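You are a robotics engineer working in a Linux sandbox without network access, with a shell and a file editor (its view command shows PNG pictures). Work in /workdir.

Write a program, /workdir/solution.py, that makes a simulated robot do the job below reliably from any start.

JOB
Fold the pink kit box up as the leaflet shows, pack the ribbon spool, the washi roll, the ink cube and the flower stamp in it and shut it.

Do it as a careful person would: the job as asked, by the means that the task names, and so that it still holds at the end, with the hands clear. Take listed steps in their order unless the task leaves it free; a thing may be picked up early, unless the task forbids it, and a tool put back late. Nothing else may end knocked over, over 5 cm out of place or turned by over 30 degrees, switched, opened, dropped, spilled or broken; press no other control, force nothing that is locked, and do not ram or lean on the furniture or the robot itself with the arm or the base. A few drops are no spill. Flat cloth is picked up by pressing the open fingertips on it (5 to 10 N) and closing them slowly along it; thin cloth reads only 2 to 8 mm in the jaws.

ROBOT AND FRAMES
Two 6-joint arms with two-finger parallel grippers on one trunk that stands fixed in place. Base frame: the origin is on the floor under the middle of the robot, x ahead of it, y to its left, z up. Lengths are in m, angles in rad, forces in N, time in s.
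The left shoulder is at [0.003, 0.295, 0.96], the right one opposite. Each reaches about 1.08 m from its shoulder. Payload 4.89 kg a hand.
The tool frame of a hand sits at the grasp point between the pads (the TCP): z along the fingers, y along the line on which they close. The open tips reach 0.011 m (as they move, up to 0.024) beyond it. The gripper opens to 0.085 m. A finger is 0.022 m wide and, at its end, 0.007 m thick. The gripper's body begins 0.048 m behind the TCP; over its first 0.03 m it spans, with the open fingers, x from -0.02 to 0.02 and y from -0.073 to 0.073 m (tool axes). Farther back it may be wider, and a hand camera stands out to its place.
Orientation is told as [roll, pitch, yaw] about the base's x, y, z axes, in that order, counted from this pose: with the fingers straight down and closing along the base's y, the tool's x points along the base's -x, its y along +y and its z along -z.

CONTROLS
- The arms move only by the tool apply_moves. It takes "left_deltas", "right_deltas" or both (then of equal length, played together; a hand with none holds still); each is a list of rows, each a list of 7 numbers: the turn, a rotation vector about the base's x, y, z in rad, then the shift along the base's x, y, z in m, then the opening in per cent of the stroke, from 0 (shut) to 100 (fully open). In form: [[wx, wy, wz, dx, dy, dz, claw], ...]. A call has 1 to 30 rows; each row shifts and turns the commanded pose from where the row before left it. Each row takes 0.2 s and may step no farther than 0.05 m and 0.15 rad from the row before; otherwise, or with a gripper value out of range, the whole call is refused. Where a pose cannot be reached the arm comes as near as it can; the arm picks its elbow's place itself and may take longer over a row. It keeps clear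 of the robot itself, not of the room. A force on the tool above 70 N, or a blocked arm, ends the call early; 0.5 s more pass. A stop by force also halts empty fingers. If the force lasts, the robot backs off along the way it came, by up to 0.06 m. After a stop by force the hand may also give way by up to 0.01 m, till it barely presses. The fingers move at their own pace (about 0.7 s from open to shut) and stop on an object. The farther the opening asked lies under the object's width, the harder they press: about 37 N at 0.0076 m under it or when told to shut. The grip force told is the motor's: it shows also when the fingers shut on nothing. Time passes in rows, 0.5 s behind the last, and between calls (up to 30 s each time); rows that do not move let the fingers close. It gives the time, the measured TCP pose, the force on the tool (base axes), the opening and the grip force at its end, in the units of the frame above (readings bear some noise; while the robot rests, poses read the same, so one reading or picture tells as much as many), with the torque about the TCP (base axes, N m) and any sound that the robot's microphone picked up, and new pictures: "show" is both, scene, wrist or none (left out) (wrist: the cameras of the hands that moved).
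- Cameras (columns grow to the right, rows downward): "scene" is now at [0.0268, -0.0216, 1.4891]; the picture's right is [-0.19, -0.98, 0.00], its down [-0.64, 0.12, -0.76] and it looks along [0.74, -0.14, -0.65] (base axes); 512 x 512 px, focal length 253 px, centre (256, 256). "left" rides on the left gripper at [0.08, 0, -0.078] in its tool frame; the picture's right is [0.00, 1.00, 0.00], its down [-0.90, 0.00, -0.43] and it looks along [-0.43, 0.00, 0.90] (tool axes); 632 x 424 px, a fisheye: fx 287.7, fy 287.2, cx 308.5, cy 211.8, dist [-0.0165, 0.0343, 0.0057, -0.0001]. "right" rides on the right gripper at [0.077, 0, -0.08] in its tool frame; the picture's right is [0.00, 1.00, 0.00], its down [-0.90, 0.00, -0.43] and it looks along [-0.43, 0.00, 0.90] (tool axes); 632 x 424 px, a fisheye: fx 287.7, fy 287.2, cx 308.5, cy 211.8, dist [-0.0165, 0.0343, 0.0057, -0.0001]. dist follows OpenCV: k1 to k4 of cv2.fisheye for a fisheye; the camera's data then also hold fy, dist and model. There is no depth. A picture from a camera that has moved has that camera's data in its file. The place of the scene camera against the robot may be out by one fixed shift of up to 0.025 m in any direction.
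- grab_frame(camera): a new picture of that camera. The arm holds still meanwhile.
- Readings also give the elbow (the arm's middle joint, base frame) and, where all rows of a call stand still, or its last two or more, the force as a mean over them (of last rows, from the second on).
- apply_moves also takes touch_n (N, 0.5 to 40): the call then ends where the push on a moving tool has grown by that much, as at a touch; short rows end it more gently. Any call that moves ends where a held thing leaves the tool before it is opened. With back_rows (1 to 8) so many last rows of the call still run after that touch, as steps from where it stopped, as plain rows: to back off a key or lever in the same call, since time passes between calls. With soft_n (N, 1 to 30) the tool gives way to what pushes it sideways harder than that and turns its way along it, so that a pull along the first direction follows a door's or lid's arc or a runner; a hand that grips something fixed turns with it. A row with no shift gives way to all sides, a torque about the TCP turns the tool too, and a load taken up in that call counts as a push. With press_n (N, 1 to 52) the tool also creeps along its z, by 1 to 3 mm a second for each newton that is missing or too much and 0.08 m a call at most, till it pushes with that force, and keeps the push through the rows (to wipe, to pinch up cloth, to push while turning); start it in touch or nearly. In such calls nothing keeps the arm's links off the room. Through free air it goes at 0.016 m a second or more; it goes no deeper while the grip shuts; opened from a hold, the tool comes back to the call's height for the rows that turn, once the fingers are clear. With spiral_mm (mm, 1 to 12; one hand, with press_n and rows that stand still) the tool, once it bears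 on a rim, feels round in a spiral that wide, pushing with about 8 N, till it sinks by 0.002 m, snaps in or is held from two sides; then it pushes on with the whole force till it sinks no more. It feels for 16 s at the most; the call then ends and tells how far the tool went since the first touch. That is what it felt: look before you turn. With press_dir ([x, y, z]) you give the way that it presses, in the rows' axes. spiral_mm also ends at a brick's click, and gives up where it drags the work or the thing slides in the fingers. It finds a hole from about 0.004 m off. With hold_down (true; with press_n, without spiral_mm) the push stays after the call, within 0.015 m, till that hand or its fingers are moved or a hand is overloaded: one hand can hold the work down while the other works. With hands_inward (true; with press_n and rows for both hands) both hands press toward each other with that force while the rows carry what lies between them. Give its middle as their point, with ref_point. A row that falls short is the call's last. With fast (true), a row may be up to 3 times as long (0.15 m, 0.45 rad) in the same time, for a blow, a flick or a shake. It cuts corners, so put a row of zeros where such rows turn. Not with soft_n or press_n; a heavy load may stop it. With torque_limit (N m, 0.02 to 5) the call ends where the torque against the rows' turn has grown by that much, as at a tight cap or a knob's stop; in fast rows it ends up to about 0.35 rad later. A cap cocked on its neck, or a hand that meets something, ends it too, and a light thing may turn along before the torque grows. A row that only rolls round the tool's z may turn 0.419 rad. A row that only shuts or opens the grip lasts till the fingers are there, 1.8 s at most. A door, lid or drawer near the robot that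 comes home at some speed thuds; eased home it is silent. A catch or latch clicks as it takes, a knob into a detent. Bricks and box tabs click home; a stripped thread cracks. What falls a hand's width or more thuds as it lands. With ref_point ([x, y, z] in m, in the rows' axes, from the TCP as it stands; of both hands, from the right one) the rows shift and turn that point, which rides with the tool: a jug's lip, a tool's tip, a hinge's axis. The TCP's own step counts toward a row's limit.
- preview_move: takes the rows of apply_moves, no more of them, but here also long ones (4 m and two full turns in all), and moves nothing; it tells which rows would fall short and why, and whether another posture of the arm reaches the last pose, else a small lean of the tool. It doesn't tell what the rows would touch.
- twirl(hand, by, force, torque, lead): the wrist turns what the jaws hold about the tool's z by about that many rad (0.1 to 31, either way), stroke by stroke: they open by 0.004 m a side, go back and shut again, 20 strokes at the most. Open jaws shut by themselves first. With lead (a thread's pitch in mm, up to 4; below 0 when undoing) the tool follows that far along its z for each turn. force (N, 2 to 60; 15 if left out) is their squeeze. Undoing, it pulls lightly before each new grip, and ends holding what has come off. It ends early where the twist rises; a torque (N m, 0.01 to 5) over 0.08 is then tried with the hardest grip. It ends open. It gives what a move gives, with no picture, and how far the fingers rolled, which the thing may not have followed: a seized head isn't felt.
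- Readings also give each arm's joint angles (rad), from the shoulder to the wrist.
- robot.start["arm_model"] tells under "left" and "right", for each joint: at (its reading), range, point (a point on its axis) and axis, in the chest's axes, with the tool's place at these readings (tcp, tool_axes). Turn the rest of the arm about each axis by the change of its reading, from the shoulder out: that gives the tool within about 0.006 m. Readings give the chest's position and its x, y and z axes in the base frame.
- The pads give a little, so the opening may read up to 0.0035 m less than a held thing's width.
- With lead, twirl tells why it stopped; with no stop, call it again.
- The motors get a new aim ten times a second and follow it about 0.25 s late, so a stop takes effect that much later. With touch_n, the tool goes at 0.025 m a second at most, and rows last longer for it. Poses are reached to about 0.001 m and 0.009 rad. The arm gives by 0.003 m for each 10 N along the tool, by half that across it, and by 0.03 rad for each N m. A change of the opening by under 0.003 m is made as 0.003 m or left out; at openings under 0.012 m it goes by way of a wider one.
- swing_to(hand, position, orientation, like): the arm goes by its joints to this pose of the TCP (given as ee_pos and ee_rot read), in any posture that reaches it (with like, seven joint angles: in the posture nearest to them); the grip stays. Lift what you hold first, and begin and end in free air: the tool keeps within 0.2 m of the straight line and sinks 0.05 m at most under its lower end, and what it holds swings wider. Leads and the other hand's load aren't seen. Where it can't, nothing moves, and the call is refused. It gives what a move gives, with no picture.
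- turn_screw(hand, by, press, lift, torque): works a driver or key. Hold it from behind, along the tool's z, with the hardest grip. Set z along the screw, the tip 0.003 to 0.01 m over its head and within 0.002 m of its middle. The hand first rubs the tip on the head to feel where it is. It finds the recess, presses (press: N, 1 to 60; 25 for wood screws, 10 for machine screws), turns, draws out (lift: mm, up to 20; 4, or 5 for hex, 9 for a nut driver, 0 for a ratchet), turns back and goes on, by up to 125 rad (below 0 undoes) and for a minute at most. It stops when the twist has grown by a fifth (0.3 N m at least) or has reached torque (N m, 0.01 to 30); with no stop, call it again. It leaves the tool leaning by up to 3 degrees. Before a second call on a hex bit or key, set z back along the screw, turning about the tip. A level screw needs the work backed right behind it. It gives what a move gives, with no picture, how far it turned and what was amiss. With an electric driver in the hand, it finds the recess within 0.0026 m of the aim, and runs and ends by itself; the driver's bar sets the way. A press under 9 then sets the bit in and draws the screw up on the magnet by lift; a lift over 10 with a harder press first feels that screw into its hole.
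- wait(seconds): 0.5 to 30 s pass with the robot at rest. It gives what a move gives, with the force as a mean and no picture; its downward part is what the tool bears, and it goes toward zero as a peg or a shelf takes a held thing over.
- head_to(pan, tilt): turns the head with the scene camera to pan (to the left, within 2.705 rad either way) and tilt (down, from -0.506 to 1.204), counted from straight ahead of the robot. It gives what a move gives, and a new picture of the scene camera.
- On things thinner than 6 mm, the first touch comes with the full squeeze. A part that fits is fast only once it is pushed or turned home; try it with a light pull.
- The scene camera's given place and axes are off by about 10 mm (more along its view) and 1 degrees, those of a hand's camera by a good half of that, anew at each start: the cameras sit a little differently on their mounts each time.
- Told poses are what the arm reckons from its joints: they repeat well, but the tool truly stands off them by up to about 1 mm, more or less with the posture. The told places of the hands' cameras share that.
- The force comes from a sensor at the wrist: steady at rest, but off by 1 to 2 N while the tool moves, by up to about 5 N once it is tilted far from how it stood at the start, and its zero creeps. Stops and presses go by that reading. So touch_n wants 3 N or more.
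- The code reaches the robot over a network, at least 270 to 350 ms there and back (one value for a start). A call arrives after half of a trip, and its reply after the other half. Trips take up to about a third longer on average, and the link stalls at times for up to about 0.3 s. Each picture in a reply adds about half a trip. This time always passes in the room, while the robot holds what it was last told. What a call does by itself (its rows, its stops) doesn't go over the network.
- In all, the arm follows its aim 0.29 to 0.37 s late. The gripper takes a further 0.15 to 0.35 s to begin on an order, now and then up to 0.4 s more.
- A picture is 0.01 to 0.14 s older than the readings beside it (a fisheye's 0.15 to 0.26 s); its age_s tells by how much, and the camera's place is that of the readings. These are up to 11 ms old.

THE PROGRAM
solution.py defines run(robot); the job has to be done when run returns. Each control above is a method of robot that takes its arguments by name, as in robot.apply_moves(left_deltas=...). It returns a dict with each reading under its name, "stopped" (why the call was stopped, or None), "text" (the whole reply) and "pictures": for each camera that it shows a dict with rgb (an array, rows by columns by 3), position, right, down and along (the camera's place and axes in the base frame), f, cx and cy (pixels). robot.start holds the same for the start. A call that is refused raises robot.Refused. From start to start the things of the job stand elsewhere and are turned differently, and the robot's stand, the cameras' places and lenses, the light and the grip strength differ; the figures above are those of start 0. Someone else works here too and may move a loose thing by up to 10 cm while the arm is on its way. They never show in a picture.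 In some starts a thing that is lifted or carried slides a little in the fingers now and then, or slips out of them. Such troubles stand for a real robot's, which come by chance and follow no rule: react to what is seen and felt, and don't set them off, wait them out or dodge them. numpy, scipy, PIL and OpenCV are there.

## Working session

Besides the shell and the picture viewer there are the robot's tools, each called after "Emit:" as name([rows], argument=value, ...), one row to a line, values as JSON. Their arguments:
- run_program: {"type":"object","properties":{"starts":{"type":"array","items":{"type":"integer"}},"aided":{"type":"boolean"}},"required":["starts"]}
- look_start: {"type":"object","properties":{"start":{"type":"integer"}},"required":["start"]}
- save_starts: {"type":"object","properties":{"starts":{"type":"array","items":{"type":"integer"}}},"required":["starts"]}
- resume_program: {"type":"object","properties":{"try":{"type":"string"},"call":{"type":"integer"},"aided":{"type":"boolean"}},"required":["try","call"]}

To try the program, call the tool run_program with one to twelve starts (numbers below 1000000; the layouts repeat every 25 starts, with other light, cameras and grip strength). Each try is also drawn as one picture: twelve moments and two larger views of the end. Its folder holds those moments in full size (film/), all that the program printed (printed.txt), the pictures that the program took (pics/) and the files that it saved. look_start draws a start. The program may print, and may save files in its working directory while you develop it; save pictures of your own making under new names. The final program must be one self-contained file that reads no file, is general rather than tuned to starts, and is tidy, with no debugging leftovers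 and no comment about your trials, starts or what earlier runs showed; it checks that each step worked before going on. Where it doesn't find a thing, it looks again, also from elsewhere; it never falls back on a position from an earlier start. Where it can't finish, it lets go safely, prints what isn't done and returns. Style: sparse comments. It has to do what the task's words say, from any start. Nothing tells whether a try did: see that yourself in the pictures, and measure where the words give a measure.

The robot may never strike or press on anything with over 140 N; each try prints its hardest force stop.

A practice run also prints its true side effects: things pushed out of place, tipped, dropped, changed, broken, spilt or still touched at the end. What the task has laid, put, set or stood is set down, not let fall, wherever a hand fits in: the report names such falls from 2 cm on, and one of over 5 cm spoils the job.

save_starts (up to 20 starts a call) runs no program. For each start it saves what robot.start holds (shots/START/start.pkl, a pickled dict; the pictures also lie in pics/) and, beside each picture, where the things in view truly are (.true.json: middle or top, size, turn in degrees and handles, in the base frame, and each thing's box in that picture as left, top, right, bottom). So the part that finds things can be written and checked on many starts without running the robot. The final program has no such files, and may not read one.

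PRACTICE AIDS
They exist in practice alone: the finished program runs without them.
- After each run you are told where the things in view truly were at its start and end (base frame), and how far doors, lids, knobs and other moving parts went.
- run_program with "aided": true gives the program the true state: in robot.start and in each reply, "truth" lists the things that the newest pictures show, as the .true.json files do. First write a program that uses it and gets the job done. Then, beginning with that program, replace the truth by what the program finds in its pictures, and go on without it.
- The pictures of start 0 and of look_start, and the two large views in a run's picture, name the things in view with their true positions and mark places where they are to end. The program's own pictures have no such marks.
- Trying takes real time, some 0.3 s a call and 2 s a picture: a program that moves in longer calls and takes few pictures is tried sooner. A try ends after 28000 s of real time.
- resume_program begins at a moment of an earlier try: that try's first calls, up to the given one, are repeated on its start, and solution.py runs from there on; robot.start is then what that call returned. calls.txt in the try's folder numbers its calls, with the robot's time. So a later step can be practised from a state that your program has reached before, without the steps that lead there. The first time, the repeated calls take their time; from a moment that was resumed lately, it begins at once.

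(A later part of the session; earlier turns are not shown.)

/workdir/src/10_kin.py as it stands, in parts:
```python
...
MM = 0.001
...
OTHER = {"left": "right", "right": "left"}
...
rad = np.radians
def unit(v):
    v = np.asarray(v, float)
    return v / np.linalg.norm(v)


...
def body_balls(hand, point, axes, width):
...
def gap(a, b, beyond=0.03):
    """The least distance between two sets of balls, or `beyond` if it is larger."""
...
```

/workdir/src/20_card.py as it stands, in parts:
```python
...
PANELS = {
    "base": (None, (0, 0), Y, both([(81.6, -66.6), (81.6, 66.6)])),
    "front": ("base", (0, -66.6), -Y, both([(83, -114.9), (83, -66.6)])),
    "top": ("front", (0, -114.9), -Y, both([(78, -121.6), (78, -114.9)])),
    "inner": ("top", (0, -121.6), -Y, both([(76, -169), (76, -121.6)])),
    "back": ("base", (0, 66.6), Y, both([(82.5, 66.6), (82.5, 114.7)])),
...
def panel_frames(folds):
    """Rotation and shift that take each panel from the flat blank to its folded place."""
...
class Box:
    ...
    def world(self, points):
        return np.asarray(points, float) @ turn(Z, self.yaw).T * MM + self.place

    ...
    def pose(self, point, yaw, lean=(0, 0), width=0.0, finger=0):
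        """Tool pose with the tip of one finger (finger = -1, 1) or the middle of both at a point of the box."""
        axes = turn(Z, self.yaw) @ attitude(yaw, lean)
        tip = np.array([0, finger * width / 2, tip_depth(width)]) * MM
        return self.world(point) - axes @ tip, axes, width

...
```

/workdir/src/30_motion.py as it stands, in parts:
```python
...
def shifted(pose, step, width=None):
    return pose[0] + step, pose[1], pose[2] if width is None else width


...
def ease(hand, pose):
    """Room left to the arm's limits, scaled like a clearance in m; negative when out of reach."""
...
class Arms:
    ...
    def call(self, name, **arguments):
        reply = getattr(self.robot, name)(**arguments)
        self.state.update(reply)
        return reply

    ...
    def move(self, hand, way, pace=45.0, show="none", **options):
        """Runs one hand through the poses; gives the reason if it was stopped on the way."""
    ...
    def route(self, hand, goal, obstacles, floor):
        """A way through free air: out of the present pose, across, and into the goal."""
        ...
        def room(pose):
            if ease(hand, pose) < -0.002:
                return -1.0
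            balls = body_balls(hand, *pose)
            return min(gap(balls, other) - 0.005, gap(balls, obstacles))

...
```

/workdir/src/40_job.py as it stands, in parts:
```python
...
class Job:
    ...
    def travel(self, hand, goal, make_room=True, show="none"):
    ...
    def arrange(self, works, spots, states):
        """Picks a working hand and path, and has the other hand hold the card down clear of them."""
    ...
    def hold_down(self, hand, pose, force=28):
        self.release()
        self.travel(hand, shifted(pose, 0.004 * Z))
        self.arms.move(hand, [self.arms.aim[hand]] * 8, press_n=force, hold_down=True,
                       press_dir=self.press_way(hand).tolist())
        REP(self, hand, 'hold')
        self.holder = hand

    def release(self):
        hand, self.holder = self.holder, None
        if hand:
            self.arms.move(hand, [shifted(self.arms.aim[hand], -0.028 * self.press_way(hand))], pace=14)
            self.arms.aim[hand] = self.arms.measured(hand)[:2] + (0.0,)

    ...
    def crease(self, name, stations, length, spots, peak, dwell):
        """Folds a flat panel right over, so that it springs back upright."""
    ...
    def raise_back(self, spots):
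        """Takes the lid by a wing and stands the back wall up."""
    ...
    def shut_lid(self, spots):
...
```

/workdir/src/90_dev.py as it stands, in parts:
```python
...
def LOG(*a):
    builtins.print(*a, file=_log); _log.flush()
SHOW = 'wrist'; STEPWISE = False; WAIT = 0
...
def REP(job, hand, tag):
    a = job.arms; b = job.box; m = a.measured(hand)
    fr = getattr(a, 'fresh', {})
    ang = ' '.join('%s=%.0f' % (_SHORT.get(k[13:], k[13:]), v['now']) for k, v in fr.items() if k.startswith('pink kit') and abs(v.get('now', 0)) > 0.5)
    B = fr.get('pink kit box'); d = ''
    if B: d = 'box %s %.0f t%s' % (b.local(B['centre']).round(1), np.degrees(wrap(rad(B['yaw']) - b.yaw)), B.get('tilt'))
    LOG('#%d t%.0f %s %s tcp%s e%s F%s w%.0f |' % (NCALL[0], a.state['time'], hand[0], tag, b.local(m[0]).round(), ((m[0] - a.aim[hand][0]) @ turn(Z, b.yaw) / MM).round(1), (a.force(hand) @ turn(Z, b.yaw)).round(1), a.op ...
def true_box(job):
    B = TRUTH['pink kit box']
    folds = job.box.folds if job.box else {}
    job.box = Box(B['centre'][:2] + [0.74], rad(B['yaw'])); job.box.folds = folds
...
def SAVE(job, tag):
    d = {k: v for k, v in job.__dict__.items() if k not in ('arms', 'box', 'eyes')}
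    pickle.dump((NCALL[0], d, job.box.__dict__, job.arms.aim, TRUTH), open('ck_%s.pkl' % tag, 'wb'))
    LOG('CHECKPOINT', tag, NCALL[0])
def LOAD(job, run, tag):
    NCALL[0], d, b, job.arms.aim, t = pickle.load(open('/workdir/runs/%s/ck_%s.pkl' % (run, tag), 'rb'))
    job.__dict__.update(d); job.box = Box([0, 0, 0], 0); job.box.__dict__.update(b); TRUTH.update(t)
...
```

```bash
cd /workdir && cat src/30_motion.py src/40_job.py
```

```text
# ---------------------------------------------------------------- moving the hands

class Failed(Exception):
    pass


def between(a, b, share):
    spin = Rotation.from_matrix(b[1] @ a[1].T).as_rotvec()
    return a[0] + share * (b[0] - a[0]), turn(spin, share) @ a[1], b[2]


def angle_between(a, b):
    return math.acos(min(max((np.sum(a[1] * b[1]) - 1) / 2, -1), 1))


def shifted(pose, step, width=None):
    return pose[0] + step, pose[1], pose[2] if width is None else width


def shoulder(hand):
    return SHOULDER * [1, 1 if hand == "left" else -1, 1]


def ease(hand, pose):
    """Room left to the arm's limits, scaled like a clearance in m; negative when out of reach."""
    posture = arm_posture(hand, pose[0], pose[1])
    if posture is None:
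        return -1.0
    joints, spare, _ = posture
    return min(1.5 * (spare - 0.003), 0.15 * min((joints - JOINT_LOW).min(), (JOINT_HIGH - joints).min()) - 0.006)


class Arms:
    def __init__(self, robot):
        self.robot = robot
        self.state = dict(robot.start)
        self.aim = {hand: self.measured(hand) for hand in HANDS}

    def call(self, name, **arguments):
        reply = getattr(self.robot, name)(**arguments)
        self.state.update(reply)
        return reply

    def measured(self, hand):
        axes = Rotation.from_euler("xyz", self.state[hand + "_ee_rot"]).as_matrix() @ DOWN
        return np.array(self.state[hand + "_ee_pos"]), axes, min(self.opening(hand), 85.0)

    def opening(self, hand):
        return self.state[hand + "_gripper_width"] / MM

    def force(self, hand):
        return np.array(self.state[hand + "_wrist_force"])

    def balls(self, hand):
        return body_balls(hand, *self.aim[hand])

    def rows(self, hand, way, pace):
        """Cuts a list of poses into rows of at most `pace` mm."""
        way = [self.aim[hand]] + list(way)
        costs = [max(np.linalg.norm(b[0] - a[0]) / MM / pace, angle_between(a, b) / 0.13, 1e-3)
                 for a, b in zip(way, way[1:])]
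        poses = [way[0]]
        for a, b, cost in zip(way, way[1:], costs):
            count = int(np.ceil(cost))
            poses += [between(a, b, (i + 1) / count) for i in range(count)]
        return [[*Rotation.from_matrix(b[1] @ a[1].T).as_rotvec().tolist(), *(b[0] - a[0]).tolist(),
                 float(np.clip(b[2] / 0.85, 0, 100))] for a, b in zip(poses, poses[1:])]

    def move(self, hand, way, pace=45.0, show="none", **options):
        """Runs one hand through the poses; gives the reason if it was stopped on the way."""
        rows = self.rows(hand, way, pace)
        for i in range(0, len(rows), 30):
            last = i + 30 >= len(rows)
            reply = self.call("apply_moves", **{hand + "_deltas": rows[i:i + 30]},
                              show=show if last else "none", **options)
            if reply["stopped"]:
                break
        settled = reply["stopped"] or "press_n" in options
        self.aim[hand] = self.measured(hand)[:2] + (way[-1][2],) if settled else way[-1]
        return reply["stopped"]

    def route(self, hand, goal, obstacles, floor):
        """A way through free air: out of the present pose, across, and into the goal."""
        start = self.aim[hand]
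        (yaw0, lean0), (yaw1, lean1) = yaw_and_lean(start[1]), yaw_and_lean(goal[1])
        roll = arm_posture(hand, *goal[:2])[0][5] - arm_posture(hand, *start[:2])[0][5]
        roll *= 1 if hand == "left" else -1
        spin = roll + wrap(yaw1 - yaw0 - roll)
        other = self.balls(OTHER[hand])

        def room(pose):
            if ease(hand, pose) < -0.002:
                return -1.0
            balls = body_balls(hand, *pose)
            return min(gap(balls, other) - 0.005, gap(balls, obstacles))

        need = min(0.012, room(start) - 0.003, room(goal) - 0.003)
        inward = unit((shoulder(hand) - (start[0] + goal[0]) / 2) * [1, 1, 0])
        best, best_room = None, -0.004
        for height, bow, axial in [(h, b, a) for b in (0.0, 0.08, 0.18) for h in (0.06, 0.11, 0.17, 0.25)
                                   for a in (False, True)]:
            ends = []
            for point, axes, _ in (start, goal):
                up = -axes[:, 2] if axial else Z
                ends.append(point + up * max(floor + height - point[2], 0) / max(up[2], 0.5))
            count = int(max(np.linalg.norm(ends[1] - ends[0]) + 2 * bow, 0.01) / 0.04 + 1)
            count = max(count, int(np.hypot(spin, np.linalg.norm(lean1 - lean0)) / 0.125) + 1)
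            way = [(ends[0] + s * (ends[1] - ends[0]) + inward * bow * np.sin(np.pi * s),
                    attitude(yaw0 + s * spin, lean0 + s * (lean1 - lean0)), goal[2] if s else start[2])
                   for s in np.linspace(0, 1, count + 1)] + [goal]
            probes = [between(start, way[0], s) for s in (0.25, 0.5, 0.75)] + way[:-1]
            probes += [between(way[-2], goal, s) for s in (0.25, 0.5, 0.75)]
            least = 1.0
            for pose in probes:
                least = min(least, room(pose))
                if least <= best_room:
                    break
            if least >= need:
                return way
            if least > best_room:
                best, best_room = way, least
        return best


# ---------------------------------------------------------------- the job

def ring(degrees):
    return np.cos(rad(degrees)), np.sin(rad(degrees))


def finger_yaw(direction, finger):
    """The tool yaw that puts this finger (-1, 1) on the side of the given direction."""
    return np.arctan2(-finger * direction[0], finger * direction[1])


class Job:
    def __init__(self, robot):
        self.arms = Arms(robot)
        self.box = None
        self.holder = None

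    # -- getting about

    def park(self, hand):
        side = 1 if hand == "left" else -1
        yaw, _ = yaw_and_lean(self.arms.aim[hand][1])
        point = np.array([0.55, 0.3 * side, 0.95])
        goals = [(point, attitude(yaw + a), self.arms.aim[hand][2]) for a in (0, 0.6, -0.6)]
        self.travel(hand, max(goals, key=lambda goal: min(ease(hand, goal), 0.02)), make_room=False)

    def travel(self, hand, goal, make_room=True, show="none"):
        if self.holder == hand:
            self.release()
        way = self.arms.route(hand, goal, self.box.balls(), self.box.place[2])
        if way is None and make_room and self.holder is None:
            self.park(OTHER[hand])
            return self.travel(hand, goal, False, show)
        if way is None:
            raise Failed(f"no free way for the {hand} hand")
        stopped = self.arms.move(hand, way, show=show)
        if stopped and "left the tool" in stopped:
            return self.travel(hand, goal, make_room, show)
        if stopped:
            raise Failed(f"the {hand} hand was stopped on its way: {stopped}")
        self.arms.aim[hand] = self.arms.measured(hand)[:2] + (goal[2],)

    def hold_options(self, hand, spots, card):
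        """Ways to stand the shut fingers on the spots, each with its clearance, pose and balls."""
        options = []
        for spot in spots:
            near = card[np.linalg.norm(card[:, :3] - self.box.world(spot), axis=1) > 0.025]
            twists = [0, 180] if spot[2] > CARD else [0, 180, 40, -40, 140, -140]
            for bearing, size, twist in itertools.product(rad(range(0, 360, 30)), (0.3, 0.55, 0.8), rad(twists)):
                lean = heading(bearing)
                middle = spot + 11 * abs(np.cos(twist)) * (Z * np.sin(size) - lean * np.cos(size))
                pose = self.box.pose(middle + 2 * Z, bearing + twist, size * lean[:2])
                score = min(ease(hand, pose), ease(hand, shifted(pose, 0.04 * Z)))
                if score > 0:
                    balls = body_balls(hand, *pose)
                    far = np.linalg.norm(balls[:, :3] - pose[0], axis=1) > 0.06
                    low = (balls[far, 2] - balls[far, 3]).min() - self.box.place[2] - 0.015
                    options.append((min(score, low, gap(balls, near) + 0.002), spot, pose, balls))
        return [option for option in options if option[0] > 0]

    def arrange(self, works, spots, states):
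        """Picks a working hand and path, and has the other hand hold the card down clear of them."""
        card = np.unique(np.vstack([self.box.balls(state) for state in [{}] + states]).round(4), axis=0)
        spots = [tuple(spot) + (CARD,) * (3 - len(spot)) for spot in spots]
        holds, plans = {}, []
        for hand, cost, path, data in works:
            score = min(0.02, min(ease(hand, pose) for pose in path))
            if score > 0 and np.abs(np.diff([arm_posture(hand, *pose[:2])[0][5] for pose in path])).max() < np.pi:
                plans.append((score, hand, cost, path, data))
        best = (-1.0, None)
        for score, hand, cost, path, data in sorted(plans, key=lambda plan: plan[2] - plan[0]):
            if score - cost <= best[0]:
                break
            other = OTHER[hand]
            swept = np.vstack([body_balls(hand, *pose) for pose in path])
            if other not in holds:
                holds[other] = self.hold_options(other, spots, card)
            options = holds[other]
            if self.holder == other and self.held_at in spots:
                near = card[np.linalg.norm(card[:, :3] - self.box.world(self.held_at), axis=1) > 0.025]
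                balls = self.arms.balls(other)
                options = [(gap(balls, near) + 0.004, self.held_at, None, balls)] + options
            for own, spot, pose, balls in options:
                change = cost if pose is None else cost + 0.008 + 0.001 * angle_between(pose, self.arms.aim[other])
                if min(own, score) - change > best[0]:
                    room = min(own, score, gap(balls, swept) - 0.006)
                    if room > 0 and room - change > best[0]:
                        best = (room - change, hand, data, spot, pose)
        if best[1] is None:
            raise Failed("the hands cannot both get at the card")
        _, hand, data, spot, hold = best
        LOG('plan', hand, data, round(best[0], 4), spot, hold and (round(yaw_and_lean(hold[1])[0], 2), yaw_and_lean(hold[1])[1].round(2)))
        if hold is not None:
            self.hold_down(OTHER[hand], hold)
            self.held_at = spot
        return hand, data

    def press_way(self, hand):
        """Down and a little towards the arm, whose give would otherwise drive the tips outward."""
        return unit(-Z - 0.2 * unit((self.arms.aim[hand][0] - shoulder(hand)) * [1, 1, 0]))

    def hold_down(self, hand, pose, force=28):
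        self.release()
        self.travel(hand, shifted(pose, 0.004 * Z))
        self.arms.move(hand, [self.arms.aim[hand]] * 8, press_n=force, hold_down=True,
                       press_dir=self.press_way(hand).tolist())
        REP(self, hand, 'hold')
        self.holder = hand

    def release(self):
        hand, self.holder = self.holder, None
        if hand:
            self.arms.move(hand, [shifted(self.arms.aim[hand], -0.028 * self.press_way(hand))], pace=14)
            self.arms.aim[hand] = self.arms.measured(hand)[:2] + (0.0,)

    # -- folding

    def edge_pose(self, crease, out, finger, reach, height, width=60.0):
        """One finger outside a panel, the tip of its pad `reach` out from the crease and `height` up."""
        return self.box.pose(crease + out * reach + Z * height, finger_yaw(out, finger), 0.09 * out[:2], width, finger)

    def lift_edge(self, hand, at, length, force, angle):
        """Presses a pad on the edge of a flat panel and takes the panel up by friction."""
        arms = self.arms
        self.travel(hand, at(length + 6, 5))
        arms.move(hand, [at(length + 6, -4)], pace=0.7, touch_n=3)
        level = (arms.measured(hand)[0] - at(length + 6, 0)[0])[2] / MM - 0.6
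        REP(self, hand, 'touch %.1f' % level)
        out = unit(at(1, 0)[0] - at(0, 0)[0])
        free, reach, push = arms.force(hand) @ out, length, 0.0
        for _ in range(5):
            reach -= min(5.0, (force - push) / 2.2)
            arms.move(hand, [at(reach, level)], pace=3)
            push = arms.force(hand) @ out - free
            REP(self, hand, 'in')
            if push > force - 1.5:
                break
        radius = length - force / 2.2
        arc = [at(reach + radius * (c - 1), level + (radius + 1) * s) for c, s in map(ring, np.arange(5, angle + 1, 5))]
        arms.move(hand, arc, pace=9, show=SHOW)
        REP(self, hand, 'arc')
        return level

    def crease(self, name, stations, length, spots, peak, dwell):
        """Folds a flat panel right over, so that it springs back upright."""
        _, (x, y), out, _ = PANELS[name]
        along = np.abs(np.cross(out, Z))
        radius = 0.6 * length

        def fold_over(at):
            return [at(radius * c + HALF * s, HALF + radius * s - HALF * c) for c, s in map(ring, np.linspace(90, peak, 5))]

        works = []
        for hand in HANDS:
            for finger in (-1, 1):
                for rank, station in enumerate(stations):
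                    point = np.array([x, y, 0.0]) + along * station
                    at = lambda r, z, p=point, f=finger: self.edge_pose(p, out, f, r, z)
                    path = [at(length + 6, 0), at(length + 6, 70), at(0, 45), at(-radius, 4), at(-radius, 70)]
                    works.append((hand, 0.001 * rank, path, (point, finger)))
        hand, (point, finger) = self.arrange(works, spots, [{name: a} for a in (90, 130, 170)])
        at = lambda r, z: self.edge_pose(point, out, finger, r, z)
        self.lift_edge(hand, at, length, 12, 65)
        for pose in fold_over(at)[::2] if STEPWISE else []:
            self.arms.move(hand, [pose], pace=8, show=SHOW); REP(self, hand, 'over')
        if not STEPWISE:
            self.arms.move(hand, fold_over(at), pace=8, show=SHOW); REP(self, hand, 'over')
        for t in dwell: self.arms.call('wait', seconds=t); REP(self, hand, 'waited')
        back = [at((radius + 3) * c + 4 * s, 4 + (radius + 3) * s) for c, s in map(ring, np.linspace(peak - 10, 80, 4))]
        self.arms.move(hand, back + [at(22, 36), at(22, 62)], pace=15, show=SHOW); REP(self, hand, 'free')
        self.box.folds[name] = 90

    def fold_ear(self, name, spots, peak=152, dwell=8):
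        """Takes an ear between the jaws as in a fork and turns it round its crease."""
        kind, side = name
        end = -1 if kind == "front ear" else 1
        hinge = np.array([81.6 * side, 63.4 * end, 0.0])

        def at(angle, yaw, width=6.0, height=24.0, outward=0.0):
            c, s = ring(angle)
            point = hinge + [side * (outward - 38 * s), end * 38 * c, height]
            return self.box.pose(point, yaw + side * end * rad(angle), width=width)

        works = [(hand, 0.0, [at(0, yaw, 44, 24, 6), at(0, yaw, 44, 65, 6)] + [at(a, yaw) for a in np.linspace(0, peak, 8)], yaw)
                 for hand in HANDS for yaw in rad([90, 270])]
        hand, yaw = self.arrange(works, spots, [{name: a} for a in (45, 90, 135)])
        arms = self.arms
        self.travel(hand, at(0, yaw, 44, 65, 6))
        arms.move(hand, [at(0, yaw, 44, 24, 6)] + [at(0, yaw)] * 5, pace=25, show=SHOW); REP(self, hand, 'fork')
        arms.move(hand, [at(a, yaw) for a in range(7, 92, 7)], show=SHOW); REP(self, hand, 'ear90')
        arms.move(hand, [at(a, yaw) for a in np.linspace(97, peak, 9)], show=SHOW); REP(self, hand, 'peak')
        if dwell: arms.call("wait", seconds=dwell)
        arms.move(hand, [at(a, yaw) for a in np.linspace(peak, 90, 10)] + [at(88, yaw, 22)] * 3 + [at(88, yaw, 22, 75)], pace=25, show=SHOW); REP(self, hand, 'free')
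        self.box.folds[name] = 85

    def roll_front(self, spots):
        """Raises the front wall, rolls its upper half over the ears and pinches the tabs home."""
        arms = self.arms
        crease, length = np.array([0, -66.6, 0]), 102.4

        def straddle(finger, y, z, width=32.0):
            return self.box.pose((0, y, z), finger_yaw(-Y, finger), width=width, finger=-finger)

        works = []
        for hand in HANDS:
            for finger in (-1, 1):
                path = [self.edge_pose(crease, -Y, finger, r, z) for r, z in ((length + 6, 0), (50, 80), (0, 115))]
                path += [straddle(finger, y, z) for y, z in ((-170, 55), (-41, 80), (-41, 14))]
                works.append((hand, 0.0, path, finger))
        hand, finger = self.arrange(works, spots, [{"front": 90, "top": a, "inner": a} for a in (20, 45, 65)])
        at = lambda r, z: self.edge_pose(crease, -Y, finger, r, z)
        self.lift_edge(hand, at, length, FRONT_FORCE, 60)
        arms.move(hand, [at(25, 86), at(-8, 84)], pace=10, show=SHOW); REP(self, hand, 'up')
        arms.move(hand, [at(40, 80), at(95, 62), at(95, 95)], pace=20, show=SHOW); REP(self, hand, 'free')
        on = lambda y, z, w=32.0: straddle(finger, y, z, w)
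        arms.move(hand, [on(-178, 100), on(-178, 45)], pace=30)
        arms.move(hand, [on(-155, 48), on(-125, 70), on(-100, 79), on(-78, 80)], pace=10, show=SHOW); REP(self, hand, 'up2')
        arms.move(hand, [on(-62, 76), on(-50, 67), on(-42, 57), on(-41, 50)], pace=6, show=SHOW); REP(self, hand, 'level')
        arms.move(hand, [on(-41, 32)], pace=5, show=SHOW); REP(self, hand, 'down')
        arms.move(hand, [on(-42, 15)], pace=5, show=SHOW); REP(self, hand, 'down')
        for w in (24, 16):
            arms.move(hand, [on(-70 + w, 15, w)], pace=3, show=SHOW); REP(self, hand, 'close')
        arms.move(hand, [on(-63.3, 15, 0)] * 3, pace=3, show=SHOW); REP(self, hand, 'pinch')
        arms.move(hand, [self.box.pose((0, -63.3, 15), finger_yaw(-Y, finger), width=30)] * 3, show=SHOW); REP(self, hand, 'open')
        arms.move(hand, [shifted(arms.aim[hand], 0.06 * Z)], show=SHOW); REP(self, hand, 'free')
        self.box.folds.update(front=90, top=90, inner=90)

    def lid_pose(self, folds, point, yaw, lean, width, finger=0):
        """A tool pose given on the flat lid, carried along as back wall and lid are folded."""
        rotation, shift = panel_frames({"back": folds[0], "lid": folds[1]})["lid"]
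        axes = turn(Z, self.box.yaw) @ rotation @ attitude(yaw, lean)
        tip = np.array([0, finger * width / 2, tip_depth(width)]) * MM
        return self.box.world(rotation @ point + shift) - axes @ tip, axes, width

    def raise_back(self, spots):
        """Takes the lid by a wing and stands the back wall up."""
        def at(angle, grip, width=0.0, away=0.0):
            side, yaw, slant = grip
            return self.lid_pose((angle, angle / 9), np.array([77 * side, 176, 18]) + away * (Y * np.sin(slant) + Z * np.cos(slant)),
                                 yaw, (0, slant), width)

        works = [(hand, 0.0, [at(0, grip, 30, 50)] + [at(a, grip, 30) for a in (0, 30, 55, 75, 91)] + [at(55, grip, 30, 50)], grip)
                 for hand in HANDS for grip in itertools.product((-1, 1), rad([90, 270]), rad([45, 58]))]
        works = [work for work in works if body_balls(work[0], *work[2][1]) is not None
                 and body_balls(work[0], *work[2][1])[-4:, 2].min() > self.box.place[2] + 0.04]
        hand, grip = self.arrange(works, spots, [{"back": a, "lid": 10} for a in (60, 90)])
        arms = self.arms
        self.travel(hand, at(0, grip, 30, 50))
        arms.move(hand, [at(0, grip, 30)] + [at(0, grip)] * 5, pace=20, show=SHOW); REP(self, hand, 'grip')
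        arms.move(hand, [at(a, grip) for a in range(5, 61, 5)], show=SHOW); REP(self, hand, '60')
        arms.move(hand, [at(a, grip) for a in np.linspace(65, 91, 6)], show=SHOW); REP(self, hand, '91')
        arms.call("wait", seconds=8)
        arms.move(hand, [at(a, grip) for a in np.linspace(85, 55, 6)] + [at(55, grip, 30)] * 3 + [at(55, grip, 30, 50)], show=SHOW); REP(self, hand, 'free')
        self.box.folds.update(back=54, lid=0)

    def shut_lid(self, spots):
        arms = self.arms

        def at(back, lid, finger, reach=104.0, sink=0.0):
            rotation, shift = panel_frames({"back": back, "lid": lid})["lid"]
            point = rotation @ [0, 114.7 + reach, -sink] + shift
            return self.box.pose(point, finger_yaw(Y, finger), (0, 0.1), 85.0, finger)

        def behind(back, lid, finger, away=0.0):
            return shifted(at(back, lid, finger, 123), self.box.world(Y * away - 14 * Z) - self.box.place)

        def stroke(finger):
            return ([behind(b, l, finger) for b, l in ((54, 0), (62, 3), (70, 8), (76, 14))]
                    + [at(b, l, finger, 109) for b, l in ((80, 22), (84, 32), (86, 44), (87, 55))])

        works = [(hand, 0.0, [behind(54, 0, finger, 25)] + stroke(finger), finger) for hand in HANDS for finger in (-1, 1)]
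        hand, finger = self.arrange(works, spots, [{"back": 87, "lid": a} for a in (20, 40, 55)])
        self.travel(hand, behind(54, 0, finger, 25))
        for pose in stroke(finger)[1::2]:
            arms.move(hand, [pose], pace=15, show=SHOW); REP(self, hand, 'shutting')
        other = self.holder
        self.release()
        arms.move(other, [shifted(arms.aim[other], self.box.world(-70 * Y + 30 * Z) - self.box.place)], show=SHOW); REP(self, other, 'away')
        for b, l in ((87, 65), (87, 72), (88, 78), (89, 84), (90, 90)):
            arms.move(hand, [at(b, l, finger, 109)], pace=6, show=SHOW); REP(self, hand, 'shutting')
        arms.move(hand, [at(90, 90, finger, 111, -5)], pace=3, show=SHOW); REP(self, hand, 'press')
        arms.call("wait", seconds=12)
        arms.move(hand, [at(90, 90, finger, 111, 70)], pace=10, show=SHOW); REP(self, hand, 'off')
        arms.call("wait", seconds=5); arms.call("grab_frame", camera=hand); REP(self, hand, 'later')
```

```bash
cd /workdir && cat src/90_dev.py ex/f2.py fake.py lg.sh mk.sh cam.py
```

```text
import os, re, builtins, traceback, time as _time
np.set_printoptions(suppress=True, linewidth=200)
_m = re.search(r'start(\d+)', os.getcwd()); START = int(_m.group(1)) if _m else -1
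_log = open('log.txt', 'w')
def LOG(*a):
    builtins.print(*a, file=_log); _log.flush()
SHOW = 'wrist'; STEPWISE = False; WAIT = 0
TRUTH = {}; NCALL = [0]
_SHORT = {'left side': 'Ls', 'right side': 'Rs', 'left front ear': 'Lfe', 'right front ear': 'Rfe', 'left back ear': 'Lbe', 'right back ear': 'Rbe', 'front wall': 'fr', 'wall top': 'top', 'inner wall': 'in', 'back wall': 'bk', 'lid': 'lid', 'lid flap': 'flap', 'left lid wing': 'Lw', 'right lid wing': 'Rw'}
def _truth(r):
    t = r.get('truth') or []
    t = t['things'] if isinstance(t, dict) else t
    return {x['name']: x for x in t}
_call = Arms.call
def _logged(self, name, **k):
    r = _call(self, name, **k); NCALL[0] += 1
    self.fresh = _truth(r) if r.get('pictures') else {}
    TRUTH.update(self.fresh)
    if r.get('stopped'): LOG('   STOP', r['stopped'][:90])
    for l in r.get('text', '').split('\n'):
        if re.search('sound|heard|click|thud|short|clear of', l): LOG('   TXT', l[:150])
    return r
Arms.call = _logged
def REP(job, hand, tag):
    a = job.arms; b = job.box; m = a.measured(hand)
    fr = getattr(a, 'fresh', {})
    ang = ' '.join('%s=%.0f' % (_SHORT.get(k[13:], k[13:]), v['now']) for k, v in fr.items() if k.startswith('pink kit') and abs(v.get('now', 0)) > 0.5)
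    B = fr.get('pink kit box'); d = ''
    if B: d = 'box %s %.0f t%s' % (b.local(B['centre']).round(1), np.degrees(wrap(rad(B['yaw']) - b.yaw)), B.get('tilt'))
    LOG('#%d t%.0f %s %s tcp%s e%s F%s w%.0f |' % (NCALL[0], a.state['time'], hand[0], tag, b.local(m[0]).round(), ((m[0] - a.aim[hand][0]) @ turn(Z, b.yaw) / MM).round(1), (a.force(hand) @ turn(Z, b.yaw)).round(1), a.opening(hand)), ang, d)
def true_box(job):
    B = TRUTH['pink kit box']
    folds = job.box.folds if job.box else {}
    job.box = Box(B['centre'][:2] + [0.74], rad(B['yaw'])); job.box.folds = folds
import pickle
FRONT_FORCE = 12
def SAVE(job, tag):
    d = {k: v for k, v in job.__dict__.items() if k not in ('arms', 'box', 'eyes')}
    pickle.dump((NCALL[0], d, job.box.__dict__, job.arms.aim, TRUTH), open('ck_%s.pkl' % tag, 'wb'))
    LOG('CHECKPOINT', tag, NCALL[0])
def LOAD(job, run, tag):
    NCALL[0], d, b, job.arms.aim, t = pickle.load(open('/workdir/runs/%s/ck_%s.pkl' % (run, tag), 'rb'))
    job.__dict__.update(d); job.box = Box([0, 0, 0], 0); job.box.__dict__.update(b); TRUTH.update(t)
def run(robot):
    TRUTH.update(_truth(robot.start))
    job = Job(robot)
    try: experiment(job)
    except Exception: LOG(traceback.format_exc())

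def experiment(job):
    global FRONT_FORCE
    true_box(job)
    base=[(0,50),(0,-50),(0,0)]
    job.crease(("side",-1),(0,-30,30),WALL,base,148,[7])
    job.crease(("side",1),(0,-30,30),WALL,base,150,[7])
    true_box(job)
    spots=[(0,100),(0,150),(0,200),(0,-100),(0,-140)]
    for k in ("front ear","back ear"):
        for s in (-1,1): job.fold_ear((k,s),spots,dwell=5)
    true_box(job); SAVE(job,'ears')
    FRONT_FORCE={12:12,9:15,37:18}[START]
    job.roll_front([(0,45),(0,25),(-35,30),(35,30)])
    true_box(job); SAVE(job,'front')
    lid=[(0,125),(0,160),(0,225),(-30,130),(30,130)]
    pk={12:160,9:170,37:180}[START]
    for s in (-1,1): job.crease(("wing",s),(195,),40,lid,pk,[6]); true_box(job)
    job.crease("flap",(0,-40,40),39.4,lid,pk+10,[6])
    true_box(job); SAVE(job,'lid')
    top=[(x,-63.3,51.1) for x in (0,-55,55)]
    job.raise_back(top)
    true_box(job); SAVE(job,'back')
    job.shut_lid(top)
"""Kinematic stand-in for the robot: checks that a plan runs through."""
import sys,os,pickle,json,numpy as np
from scipy.spatial.transform import Rotation
class Fake:
    class Refused(Exception): pass
    def __init__(s,n,G):
        s.G=G; s.start=pickle.load(open(f'/workdir/shots/{n%25}/start.pkl','rb'))
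        T={}
        for c in ('scene','left','right'):
            for t in json.load(open(f'/workdir/shots/{n%25}/pics/000_{c}.true.json'))['things']: T[t['name']]=t
        s.start['truth']=list(T.values()); s.st=dict(s.start); s.st['pictures']={}; s.st['text']=''
    def apply_moves(s,left_deltas=None,right_deltas=None,show='none',**k):
        s.st['stopped']=None
        for h,rows in (('left',left_deltas),('right',right_deltas)):
            if not rows: continue
            p=np.array(s.st[h+'_ee_pos']); R=Rotation.from_euler('xyz',s.st[h+'_ee_rot'])
            assert len(rows)<=30
            for r in rows:
                assert np.linalg.norm(r[:3])<=.15 and np.linalg.norm(r[3:6])<=.05,r
                p=p+r[3:6]; R=Rotation.from_rotvec(r[:3])*R
                if s.G['ease'](h,(p,R.as_matrix()@s.G['DOWN']))<-0.0045: s.G['LOG']('   FAKE unreachable',h,p.round(3))
            if 'touch_n' in k: p=p+[0,0,0.004]; s.st['stopped']='touch'
            if 'press_n' in k: p=p-[0,0,0.005]
            s.st[h+'_wrist_force']=[0,0,k.get('press_n',0)]
            s.st[h+'_ee_pos']=list(p); s.st[h+'_ee_rot']=list(R.as_euler('xyz')); s.st[h+'_gripper_width']=rows[-1][6]*0.00085
            n=len(rows)
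        s.st['time']+=n*0.2+0.9
        return dict(s.st)
    def wait(s,seconds): s.st['time']+=seconds; return dict(s.st)
    def grab_frame(s,camera): return dict(s.st)
if __name__=='__main__':
    for n in map(int,sys.argv[1:]):
        d=f'/tmp/fake_start{n}'; os.makedirs(d,exist_ok=True); os.chdir(d)
        G={}; exec(compile(open('/workdir/solution.py').read(),'solution.py','exec'),G)
        G['run'](Fake(n,G))
#!/bin/bash
# lg.sh run from-pattern [to-pattern] [sed-expr]
awk "/$2/{f=1} f; f&&/${3:-@@@}/{exit}" /workdir/runs/$1/log.txt | grep -v 'STOP stopped in row.*as much' | sed -E "${4:-s/@@@//}; s/ +/ /g; s/\[ /[/g; s/\. / /g; s/\.\]/]/g" | cut -c1-190
#!/bin/bash
cd /workdir; cat src/*.py ex/$1.py > solution.py
import numpy as np, cv2, json, pickle
def rays(p,uv):
    uv=np.atleast_2d(np.asarray(uv,float))
    if p.get('model')=='fisheye':
        K=np.array([[p['f'],0,p['cx']],[0,p['fy'],p['cy']],[0,0,1]])
        n=cv2.fisheye.undistortPoints(uv[None],K,np.array(p['dist'],float))[0]
    else: n=(uv-[p['cx'],p['cy']])/p['f']
    return n[:,:1]*np.array(p['right'])+n[:,1:]*np.array(p['down'])+np.array(p['along'])
def onplane(p,uv,z):
    r=rays(p,uv); o=np.array(p['position']); return o+r*((z-o[2])/r[:,2:])
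def project(p,P):
    d=np.asarray(P,float)-np.array(p['position'])
    x,y,z=d@np.array(p['right']),d@np.array(p['down']),d@np.array(p['along'])
    if p.get('model')=='fisheye':
        r=np.hypot(x,y)+1e-12; t=np.arctan2(r,z); k=p['dist']
        td=t*(1+k[0]*t**2+k[1]*t**4+k[2]*t**6+k[3]*t**8)
        return np.stack([p['cx']+p['f']*td*x/r,p['cy']+p['fy']*td*y/r],-1)
    return np.stack([p['cx']+p['f']*x/z,p['cy']+p['f']*y/z],-1)
def load(path):
    p=json.load(open(path[:-4]+'.json')); p['rgb']=cv2.imread(path)[:,:,::-1].copy(); return p
```

```bash
cd /workdir && ls runs/014_start37 runs/014_start37/pics | head -80; ./lg.sh 014_start37 'CHECKPOINT ears' 
```

```text
runs/014_start37:
calls.txt
ck_ears.pkl
ck_front.pkl
film
film.png
log.txt
pics
printed.txt
solution.py

runs/014_start37/pics:
000_left.json
000_left.png
000_right.json
000_right.png
000_scene.json
000_scene.png
009_right.json
009_right.png
011_right.json
011_right.png
014_right.json
014_right.png
026_right.json
026_right.png
028_right.json
028_right.png
031_right.json
031_right.png
038_right.json
038_right.png
039_right.json
039_right.png
041_right.json
041_right.png
044_right.json
044_right.png
047_right.json
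047_right.png
048_right.json
048_right.png
050_right.json
050_right.png
053_right.json
053_right.png
060_right.json
060_right.png
061_right.json
061_right.png
062_right.json
062_right.png
065_right.json
065_right.png
072_left.json
072_left.png
073_left.json
073_left.png
074_left.json
074_left.png
077_left.json
077_left.png
088_right.json
088_right.png
090_right.json
090_right.png
091_right.json
091_right.png
093_right.json
093_right.png
095_right.json
095_right.png
096_right.json
096_right.png
097_right.json
097_right.png
098_right.json
098_right.png
099_right.json
099_right.png
CHECKPOINT ears 55
plan right -1 0.0023 (0, 45, 2.8) (np.float64(-1.01), array([0.04, 0.3 ]))
#58 t208 l hold tcp[-1 44 28] e[0 0 0] F[0.4 -2 29.5] w0 | 
#60 t214 r touch -1.6 tcp[-0 -147 21] e[0 0 0] F[-0.1 -0.4 1.4] w60 | 
#61 t216 r in tcp[-0 -138 21] e[-0.1 -2 0.5] F[-1.3 -7.5 3.1] w61 | 
#62 t218 r in tcp[-0 -135 20] e[-0.3 -4.6 0 ] F[1.4 -14.8 1.9] w62 | 
#63 t219 r in tcp[-0 -135 20] e[-0.1 -5.3 0 ] F[1.1 -17 2.1] w62 | 
#64 t222 r arc tcp[-0 -82 104] e[-0.5 -0.1 1.1] F[1.7 -3.9 3.2] w60 | in=13 Lbe=86 Rbe=86 top=22 fr=44 Ls=81 Lfe=86 Rfe=87 Rs=81 box [0.6 3.1 1 ] 0 t0
#65 t225 r up tcp[-1 -30 107] e[-1.1 0.6 1.1] F[-0 -2.5 2.6] w60 | in=10 Lbe=86 Rbe=86 top=32 fr=75 Ls=81 Rs=81 Lfe=86 Rfe=87 box [0.6 3.1 1 ] 0 t0
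#66 t228 r free tcp[0 -132 116] e[0 1.1 -1 ] F[0.5 -1.1 0.8] w60 | Lbe=86 Rbe=86 in=1 top=15 Ls=81 Rs=81 fr=36 Lfe=86 Rfe=86 box [0.6 3.1 1 ] 0 t0
#68 t234 r up2 tcp[-0 -94 103] e[-0.4 0.4 -0.7] F[-0.1 -0.9 0.7] w32 | in=5 top=23 Lbe=86 Rbe=86 fr=77 Ls=81 Rs=81 Lfe=87 Rfe=87 box [0.6 3.1 1 ] 0 t0
#69 t238 r level tcp[-0 -55 78] e[-0.2 1.8 4.2] F[0.4 -0.6 9.7] w32 | top=65 in=13 fr=92 Lbe=86 Rbe=86 Lfe=103 Rfe=103 Ls=84 Rs=84 box [0.6 3.1 1 ] 0 t0
#70 t240 r down tcp[-0 -54 60] e[-0.2 3.4 4.6] F[0 2.5 10.7] w33 | top=99 in=24 fr=91 Lbe=86 Rbe=86 Lfe=94 Rfe=94 Ls=92 Rs=92 box [0.6 3.1 1 ] 0 t0
#71 t242 r down tcp[-0 -53 45] e[-0.1 5.4 6.7] F[-0.7 7.2 12.6] w35 | top=99 in=57 fr=90 Lfe=92 Lbe=86 Rfe=92 Rbe=86 Ls=92 Rs=92 box [0.6 3.1 1 ] 0 t0
#72 t244 r close tcp[-0 -54 48] e[-0 4.4 8.7] F[-2.7 3.9 17.1] w27 | top=99 in=58 fr=90 Lbe=86 Lfe=90 Rfe=90 Rbe=86 Ls=91 Rs=92 box [0.6 3.1 1 ] 0 t0
#73 t245 r close tcp[-1 -56 40] e[-0.8 5.5 0.6] F[0.1 10.4 0.4] w21 | top=94 in=66 fr=89 Lfe=90 Rfe=90 Lbe=86 Rbe=86 Ls=91 Rs=91 box [0.7 2.1 1 ] 0 t0
#74 t248 r pinch tcp[-0 -61 41] e[-0.4 2.1 2.2] F[-2.5 1.3 4.9] w13 | top=71 in=102 fr=89 Lfe=90 Rfe=90 Lbe=86 Rbe=86 Ls=89 Rs=89 box [0.9 1.1 1 ] 0 t0
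#75 t251 r open tcp[0 -62 39] e[0.1 1 0.2] F[0.7 -0.2 0.6] w30 | top=78 in=101 fr=90 Lfe=90 Rfe=90 Lbe=86 Rbe=86 Ls=89 Rs=89 box [0.9 1.1 1 ] 0 t0
#76 t252 r free tcp[-0 -62 99] e[-0 0.9 -0.1] F[0.6 -0.5 0.1] w30 | top=79 Lbe=86 Rbe=86 in=100 fr=90 Lfe=90 Rfe=90 Ls=89 Rs=89 box [0.9 1.1 1 ] 0 t0
CHECKPOINT front 76
plan left (array([-77., 195., 0]), -1) 0.0067 (30, 130, 2.8) (np.float64(1.43), array([-0.08, -0.54]))
 STOP stopped in row 14 (left hand): the force on the tool passed its limit at 76 N (the reading
Traceback (most recent call last):
 File "solution.py", line 676, in run
 try: experiment(job)
 ~~~~~~~~~~^^^^^
 File "solution.py", line 695, in experiment
 for s in (-1,1): job.crease(("wing",s),(195,),40,lid,pk,[6]); true_box(job)
 ~~~~~~~~~~^^^^^^^^^^^^^^^^^^^^^^^^^^^^^^^^^
 File "solution.py", line 504, in crease
 hand, (point, finger) = self.arrange(works, spots, [{name: a} for a in (90, 130, 170)])
 ~~~~~~~~~~~~^^^^^^^^^^^^^^^^^^^^^^^^^^^^^^^^^^^^^^^^^^^^^^^^^^^
 File "solution.py", line 437, in arrange
 self.hold_down(OTHER[hand], hold)
 ~~~~~~~~~~~~~~^^^^^^^^^^^^^^^^^^^
 File "solution.py", line 447, in hold_down
 self.travel(hand, shifted(pose, 0.004 * Z))
 ~~~~~~~~~~~^^^^^^^^^^^^^^^^^^^^^^^^^^^^^^^^
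 File "solution.py", line 383, in travel
 raise Failed(f"the {hand} hand was stopped on its way: {stopped}")
<run_path>.Failed: the right hand was stopped on its way: stopped in row 14 (left hand): the force on the tool passed its limit at 76 N (the readings are from after the stop) (hand on the ot
```

View /workdir/start0/pics/000_scene.png

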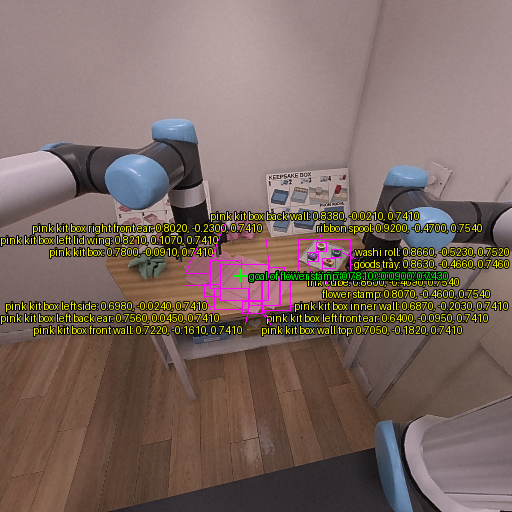

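```bash
cd /workdir && tail -3 runs/014_start37/log.txt; tail -3 runs/014_start12/log.txt; tail -25 runs/014_start37/calls.txt; cat runs/014_start37/printed.txt | tail -5
```

```text
    raise Failed(f"the {hand} hand was stopped on its way: {stopped}")
<run_path>.Failed: the right hand was stopped on its way: stopped in row 14 (left hand): the force on the tool passed its limit at 76 N (the readings are from after the stop) (hand on the other arm); the commanded pose is now the measured one

    raise Failed(f"the {hand} hand was stopped on its way: {stopped}")
<run_path>.Failed: the right hand was stopped on its way: stopped in row 16 (left hand): the force on the tool passed its limit at 81 N (the readings are from after the stop) (hand on the other arm); the commanded pose is now the measured one

54 195.0 s wait
55 199.3 s apply_moves
56 201.7 s apply_moves
57 205.6 s apply_moves
58 208.3 s apply_moves
59 210.6 s apply_moves
60 214.0 s apply_moves
61 216.0 s apply_moves
62 217.5 s apply_moves
63 218.7 s apply_moves
64 222.1 s apply_moves
65 224.6 s apply_moves
66 228.3 s apply_moves
67 230.5 s apply_moves
68 234.1 s apply_moves
69 237.5 s apply_moves
70 239.5 s apply_moves
71 241.6 s apply_moves
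72 243.5 s apply_moves
73 245.1 s apply_moves
74 247.7 s apply_moves
75 250.6 s apply_moves
76 252.2 s apply_moves
77 256.2 s apply_moves
78 260.0 s apply_moves
```

View /workdir/runs/014_start37/film.png

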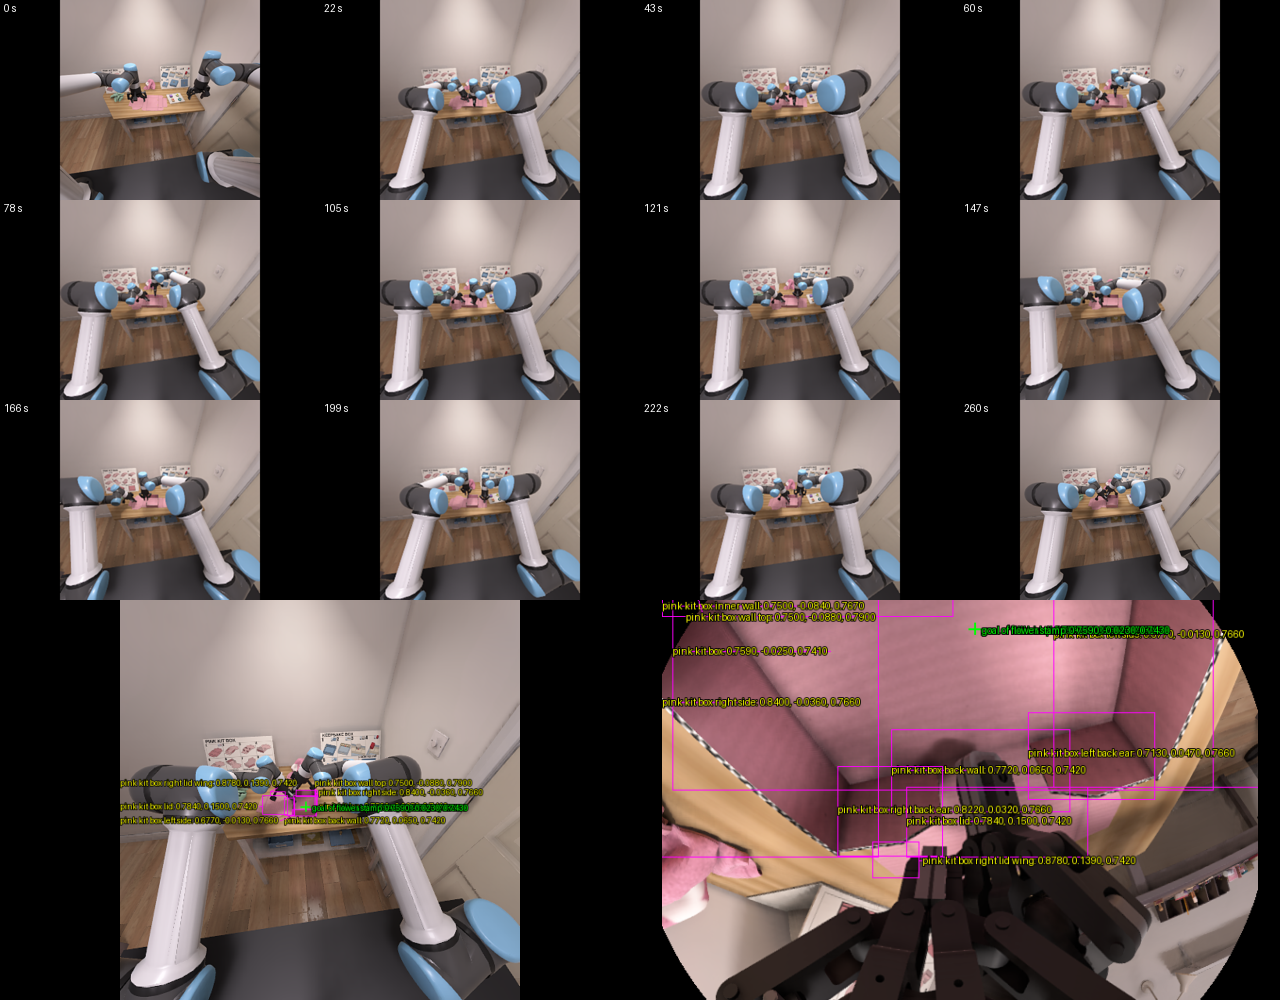

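```bash
cd /workdir && python3 - <<'E'
import re
p='src/30_motion.py'; s=open(p).read()
old=s[s.index("        def room(pose):"):s.index("        inward = unit(")]
new='''        def room(pose):
            if ease(hand, pose) < -0.002:
                return -1.0
            balls = body_balls(hand, *pose)
            return min(gap(balls, other) - margin, gap(balls, obstacles))

        if gap(body_balls(hand, *goal), other) < margin:
            return None
        need = min(0.012, room(start) - 0.003, room(goal) - 0.003)
'''
s=s.replace(old,new).replace("def route(self, hand, goal, obstacles, floor):","def route(self, hand, goal, obstacles, floor, margin):")
s=s.replace("            if least >= need:\n                return way","            if least >= max(need, best_room):\n                return way")
open(p,'w').write(s)
p='src/40_job.py'; s=open(p).read()
s=s.replace("self.box.balls(), self.box.place[2])\n        if way is None and make_room","self.box.balls(), self.box.place[2],\n                              0.025 if make_room and self.holder is None else 0.0)\n        if way is None and make_room")
s=s.replace("def arrange(self, works, spots, states):","def arrange(self, works, spots, states, force=28):").replace("self.hold_down(OTHER[hand], hold)","self.hold_down(OTHER[hand], hold, force)")
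s=s.replace("""[{"back": a, "lid": 10} for a in (60, 90)])""","""[{"back": a, "lid": 10} for a in (60, 90)], 12)""")
i=s.index("    def shut_lid(self")
s=s[:i]+'''    def shut_lid(self, spots):
        """Sweeps the lid over from behind with the shut fingers and presses it home."""
        arms = self.arms

        def at(back, lid, push, sink=0.0):
            x, yaw, slant = push
            rotation, shift = panel_frames({"back": back, "lid": lid})["lid"]
            face, along = -rotation[:, 2], rotation[:, 1]
            point = rotation @ [x, 237.6, -sink] + shift
            shaft, front = Y * np.sin(slant) + Z * np.cos(slant), -Y * np.cos(slant) + Z * np.sin(slant)
            corner = point - 16 * (shaft if face @ shaft < 0 else along)
            return self.box.pose(corner - 11 * front, yaw, (0, slant))

        def stroke(push):
            return [at(b, l, push) for b, l in ((28, 0), (38, 0), (48, 0), (58, 2), (68, 5), (78, 10), (85, 18), (88, 28),
                                                (89, 40), (89, 50), (89, 60), (89, 68))]

        works = [(hand, 0.0, [shifted(at(28, 0, push), self.box.world(20 * Y) - self.box.place)] + stroke(push) + [at(90, 90, push)], push)
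                 for hand in HANDS for push in itertools.product((0, -25), rad([90, 270]), (0.3, 0.5))]
        hand, push = self.arrange(works, spots, [{"back": 89, "lid": a} for a in (20, 40, 55, 70, 90)], 12)
        self.travel(hand, shifted(at(28, 0, push), self.box.world(20 * Y) - self.box.place))
        way = stroke(push)
        for i in range(0, 12, 3):
            arms.move(hand, way[i:i + 3], pace=12, show=SHOW); REP(self, hand, 'shutting')
        for b, l in ((89, 73), (89, 78), (89, 84), (90, 90)):
            arms.move(hand, [at(b, l, push)], pace=5, show=SHOW); REP(self, hand, 'shutting')
        arms.move(hand, [at(90, 90, push, -4)], pace=3, show=SHOW); REP(self, hand, 'press')
        SAVE(self, 'pressed')
        arms.call("wait", seconds=12)
        for z in (5, 15, 60):
            arms.move(hand, [shifted(at(90, 90, push), z * MM * Z)], pace=10, show=SHOW); REP(self, hand, 'off')
        self.release()
        arms.call("wait", seconds=10); arms.call("grab_frame", camera=hand); REP(self, hand, 'later')
'''
open(p,'w').write(s)
p='src/90_dev.py'; s=open(p).read()
s=s.replace("""    if r.get('stopped'): LOG""","""    for kk in r:
        if 'sound' in kk and r[kk]: LOG('   SOUND', r[kk])
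    if r.get('stopped'): LOG""")
open(p,'w').write(s)
E
cat > ex/f3.py <<'E'

def experiment(job):
    if os.getcwd().startswith('/tmp'):
        true_box(job); job.box.folds.update({k:85 for k in PANELS if k[0] in ('side','front ear','back ear')}); job.box.folds.update(front=90,top=90,inner=90)
    else: LOAD(job,'014_start37','front')
    lid=[(0,125),(0,160),(0,225),(-30,130),(30,130)]
    for s in (-1,1): job.crease(("wing",s),(195,),40,lid,160,[6]); true_box(job)
    job.crease("flap",(0,-40,40),39.4,lid,180,[6])
    true_box(job); SAVE(job,'lid')
    top=[(x,-64.5,51.1) for x in (0,-45,45)]
    job.raise_back(top)
    true_box(job); SAVE(job,'back')
    job.shut_lid(top)
E
./mk.sh f3 && python3 fake.py 12 && grep -E 'plan|FAKE|Error|Failed|line' /tmp/fake_start12/log.txt | cut -c1-200
```

```text
plan left (array([-77., 195.,   0.]), -1) 0.0056 (30, 130, 2.8) (np.float64(1.43), array([-0.08, -0.54]))
plan left (array([ 77., 195.,   0.]), -1) 0.0072 (-30, 130, 2.8) (np.float64(0.38), array([-0.51, -0.21]))
plan left (array([ 40. , 237.6,   0. ]), 1) 0.0156 (-30, 130, 2.8) None
plan left (-1, np.float64(1.5707963267948966), np.float64(0.7853981633974483)) 0.0093 (0, -64.5, 51.1) (np.float64(-0.66), array([ 0.63, -0.49]))
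plan left (0, np.float64(1.5707963267948966), 0.3) -0.006 (45, -64.5, 51.1) (np.float64(-1.19), array([ 0.3 , -0.74]))
```

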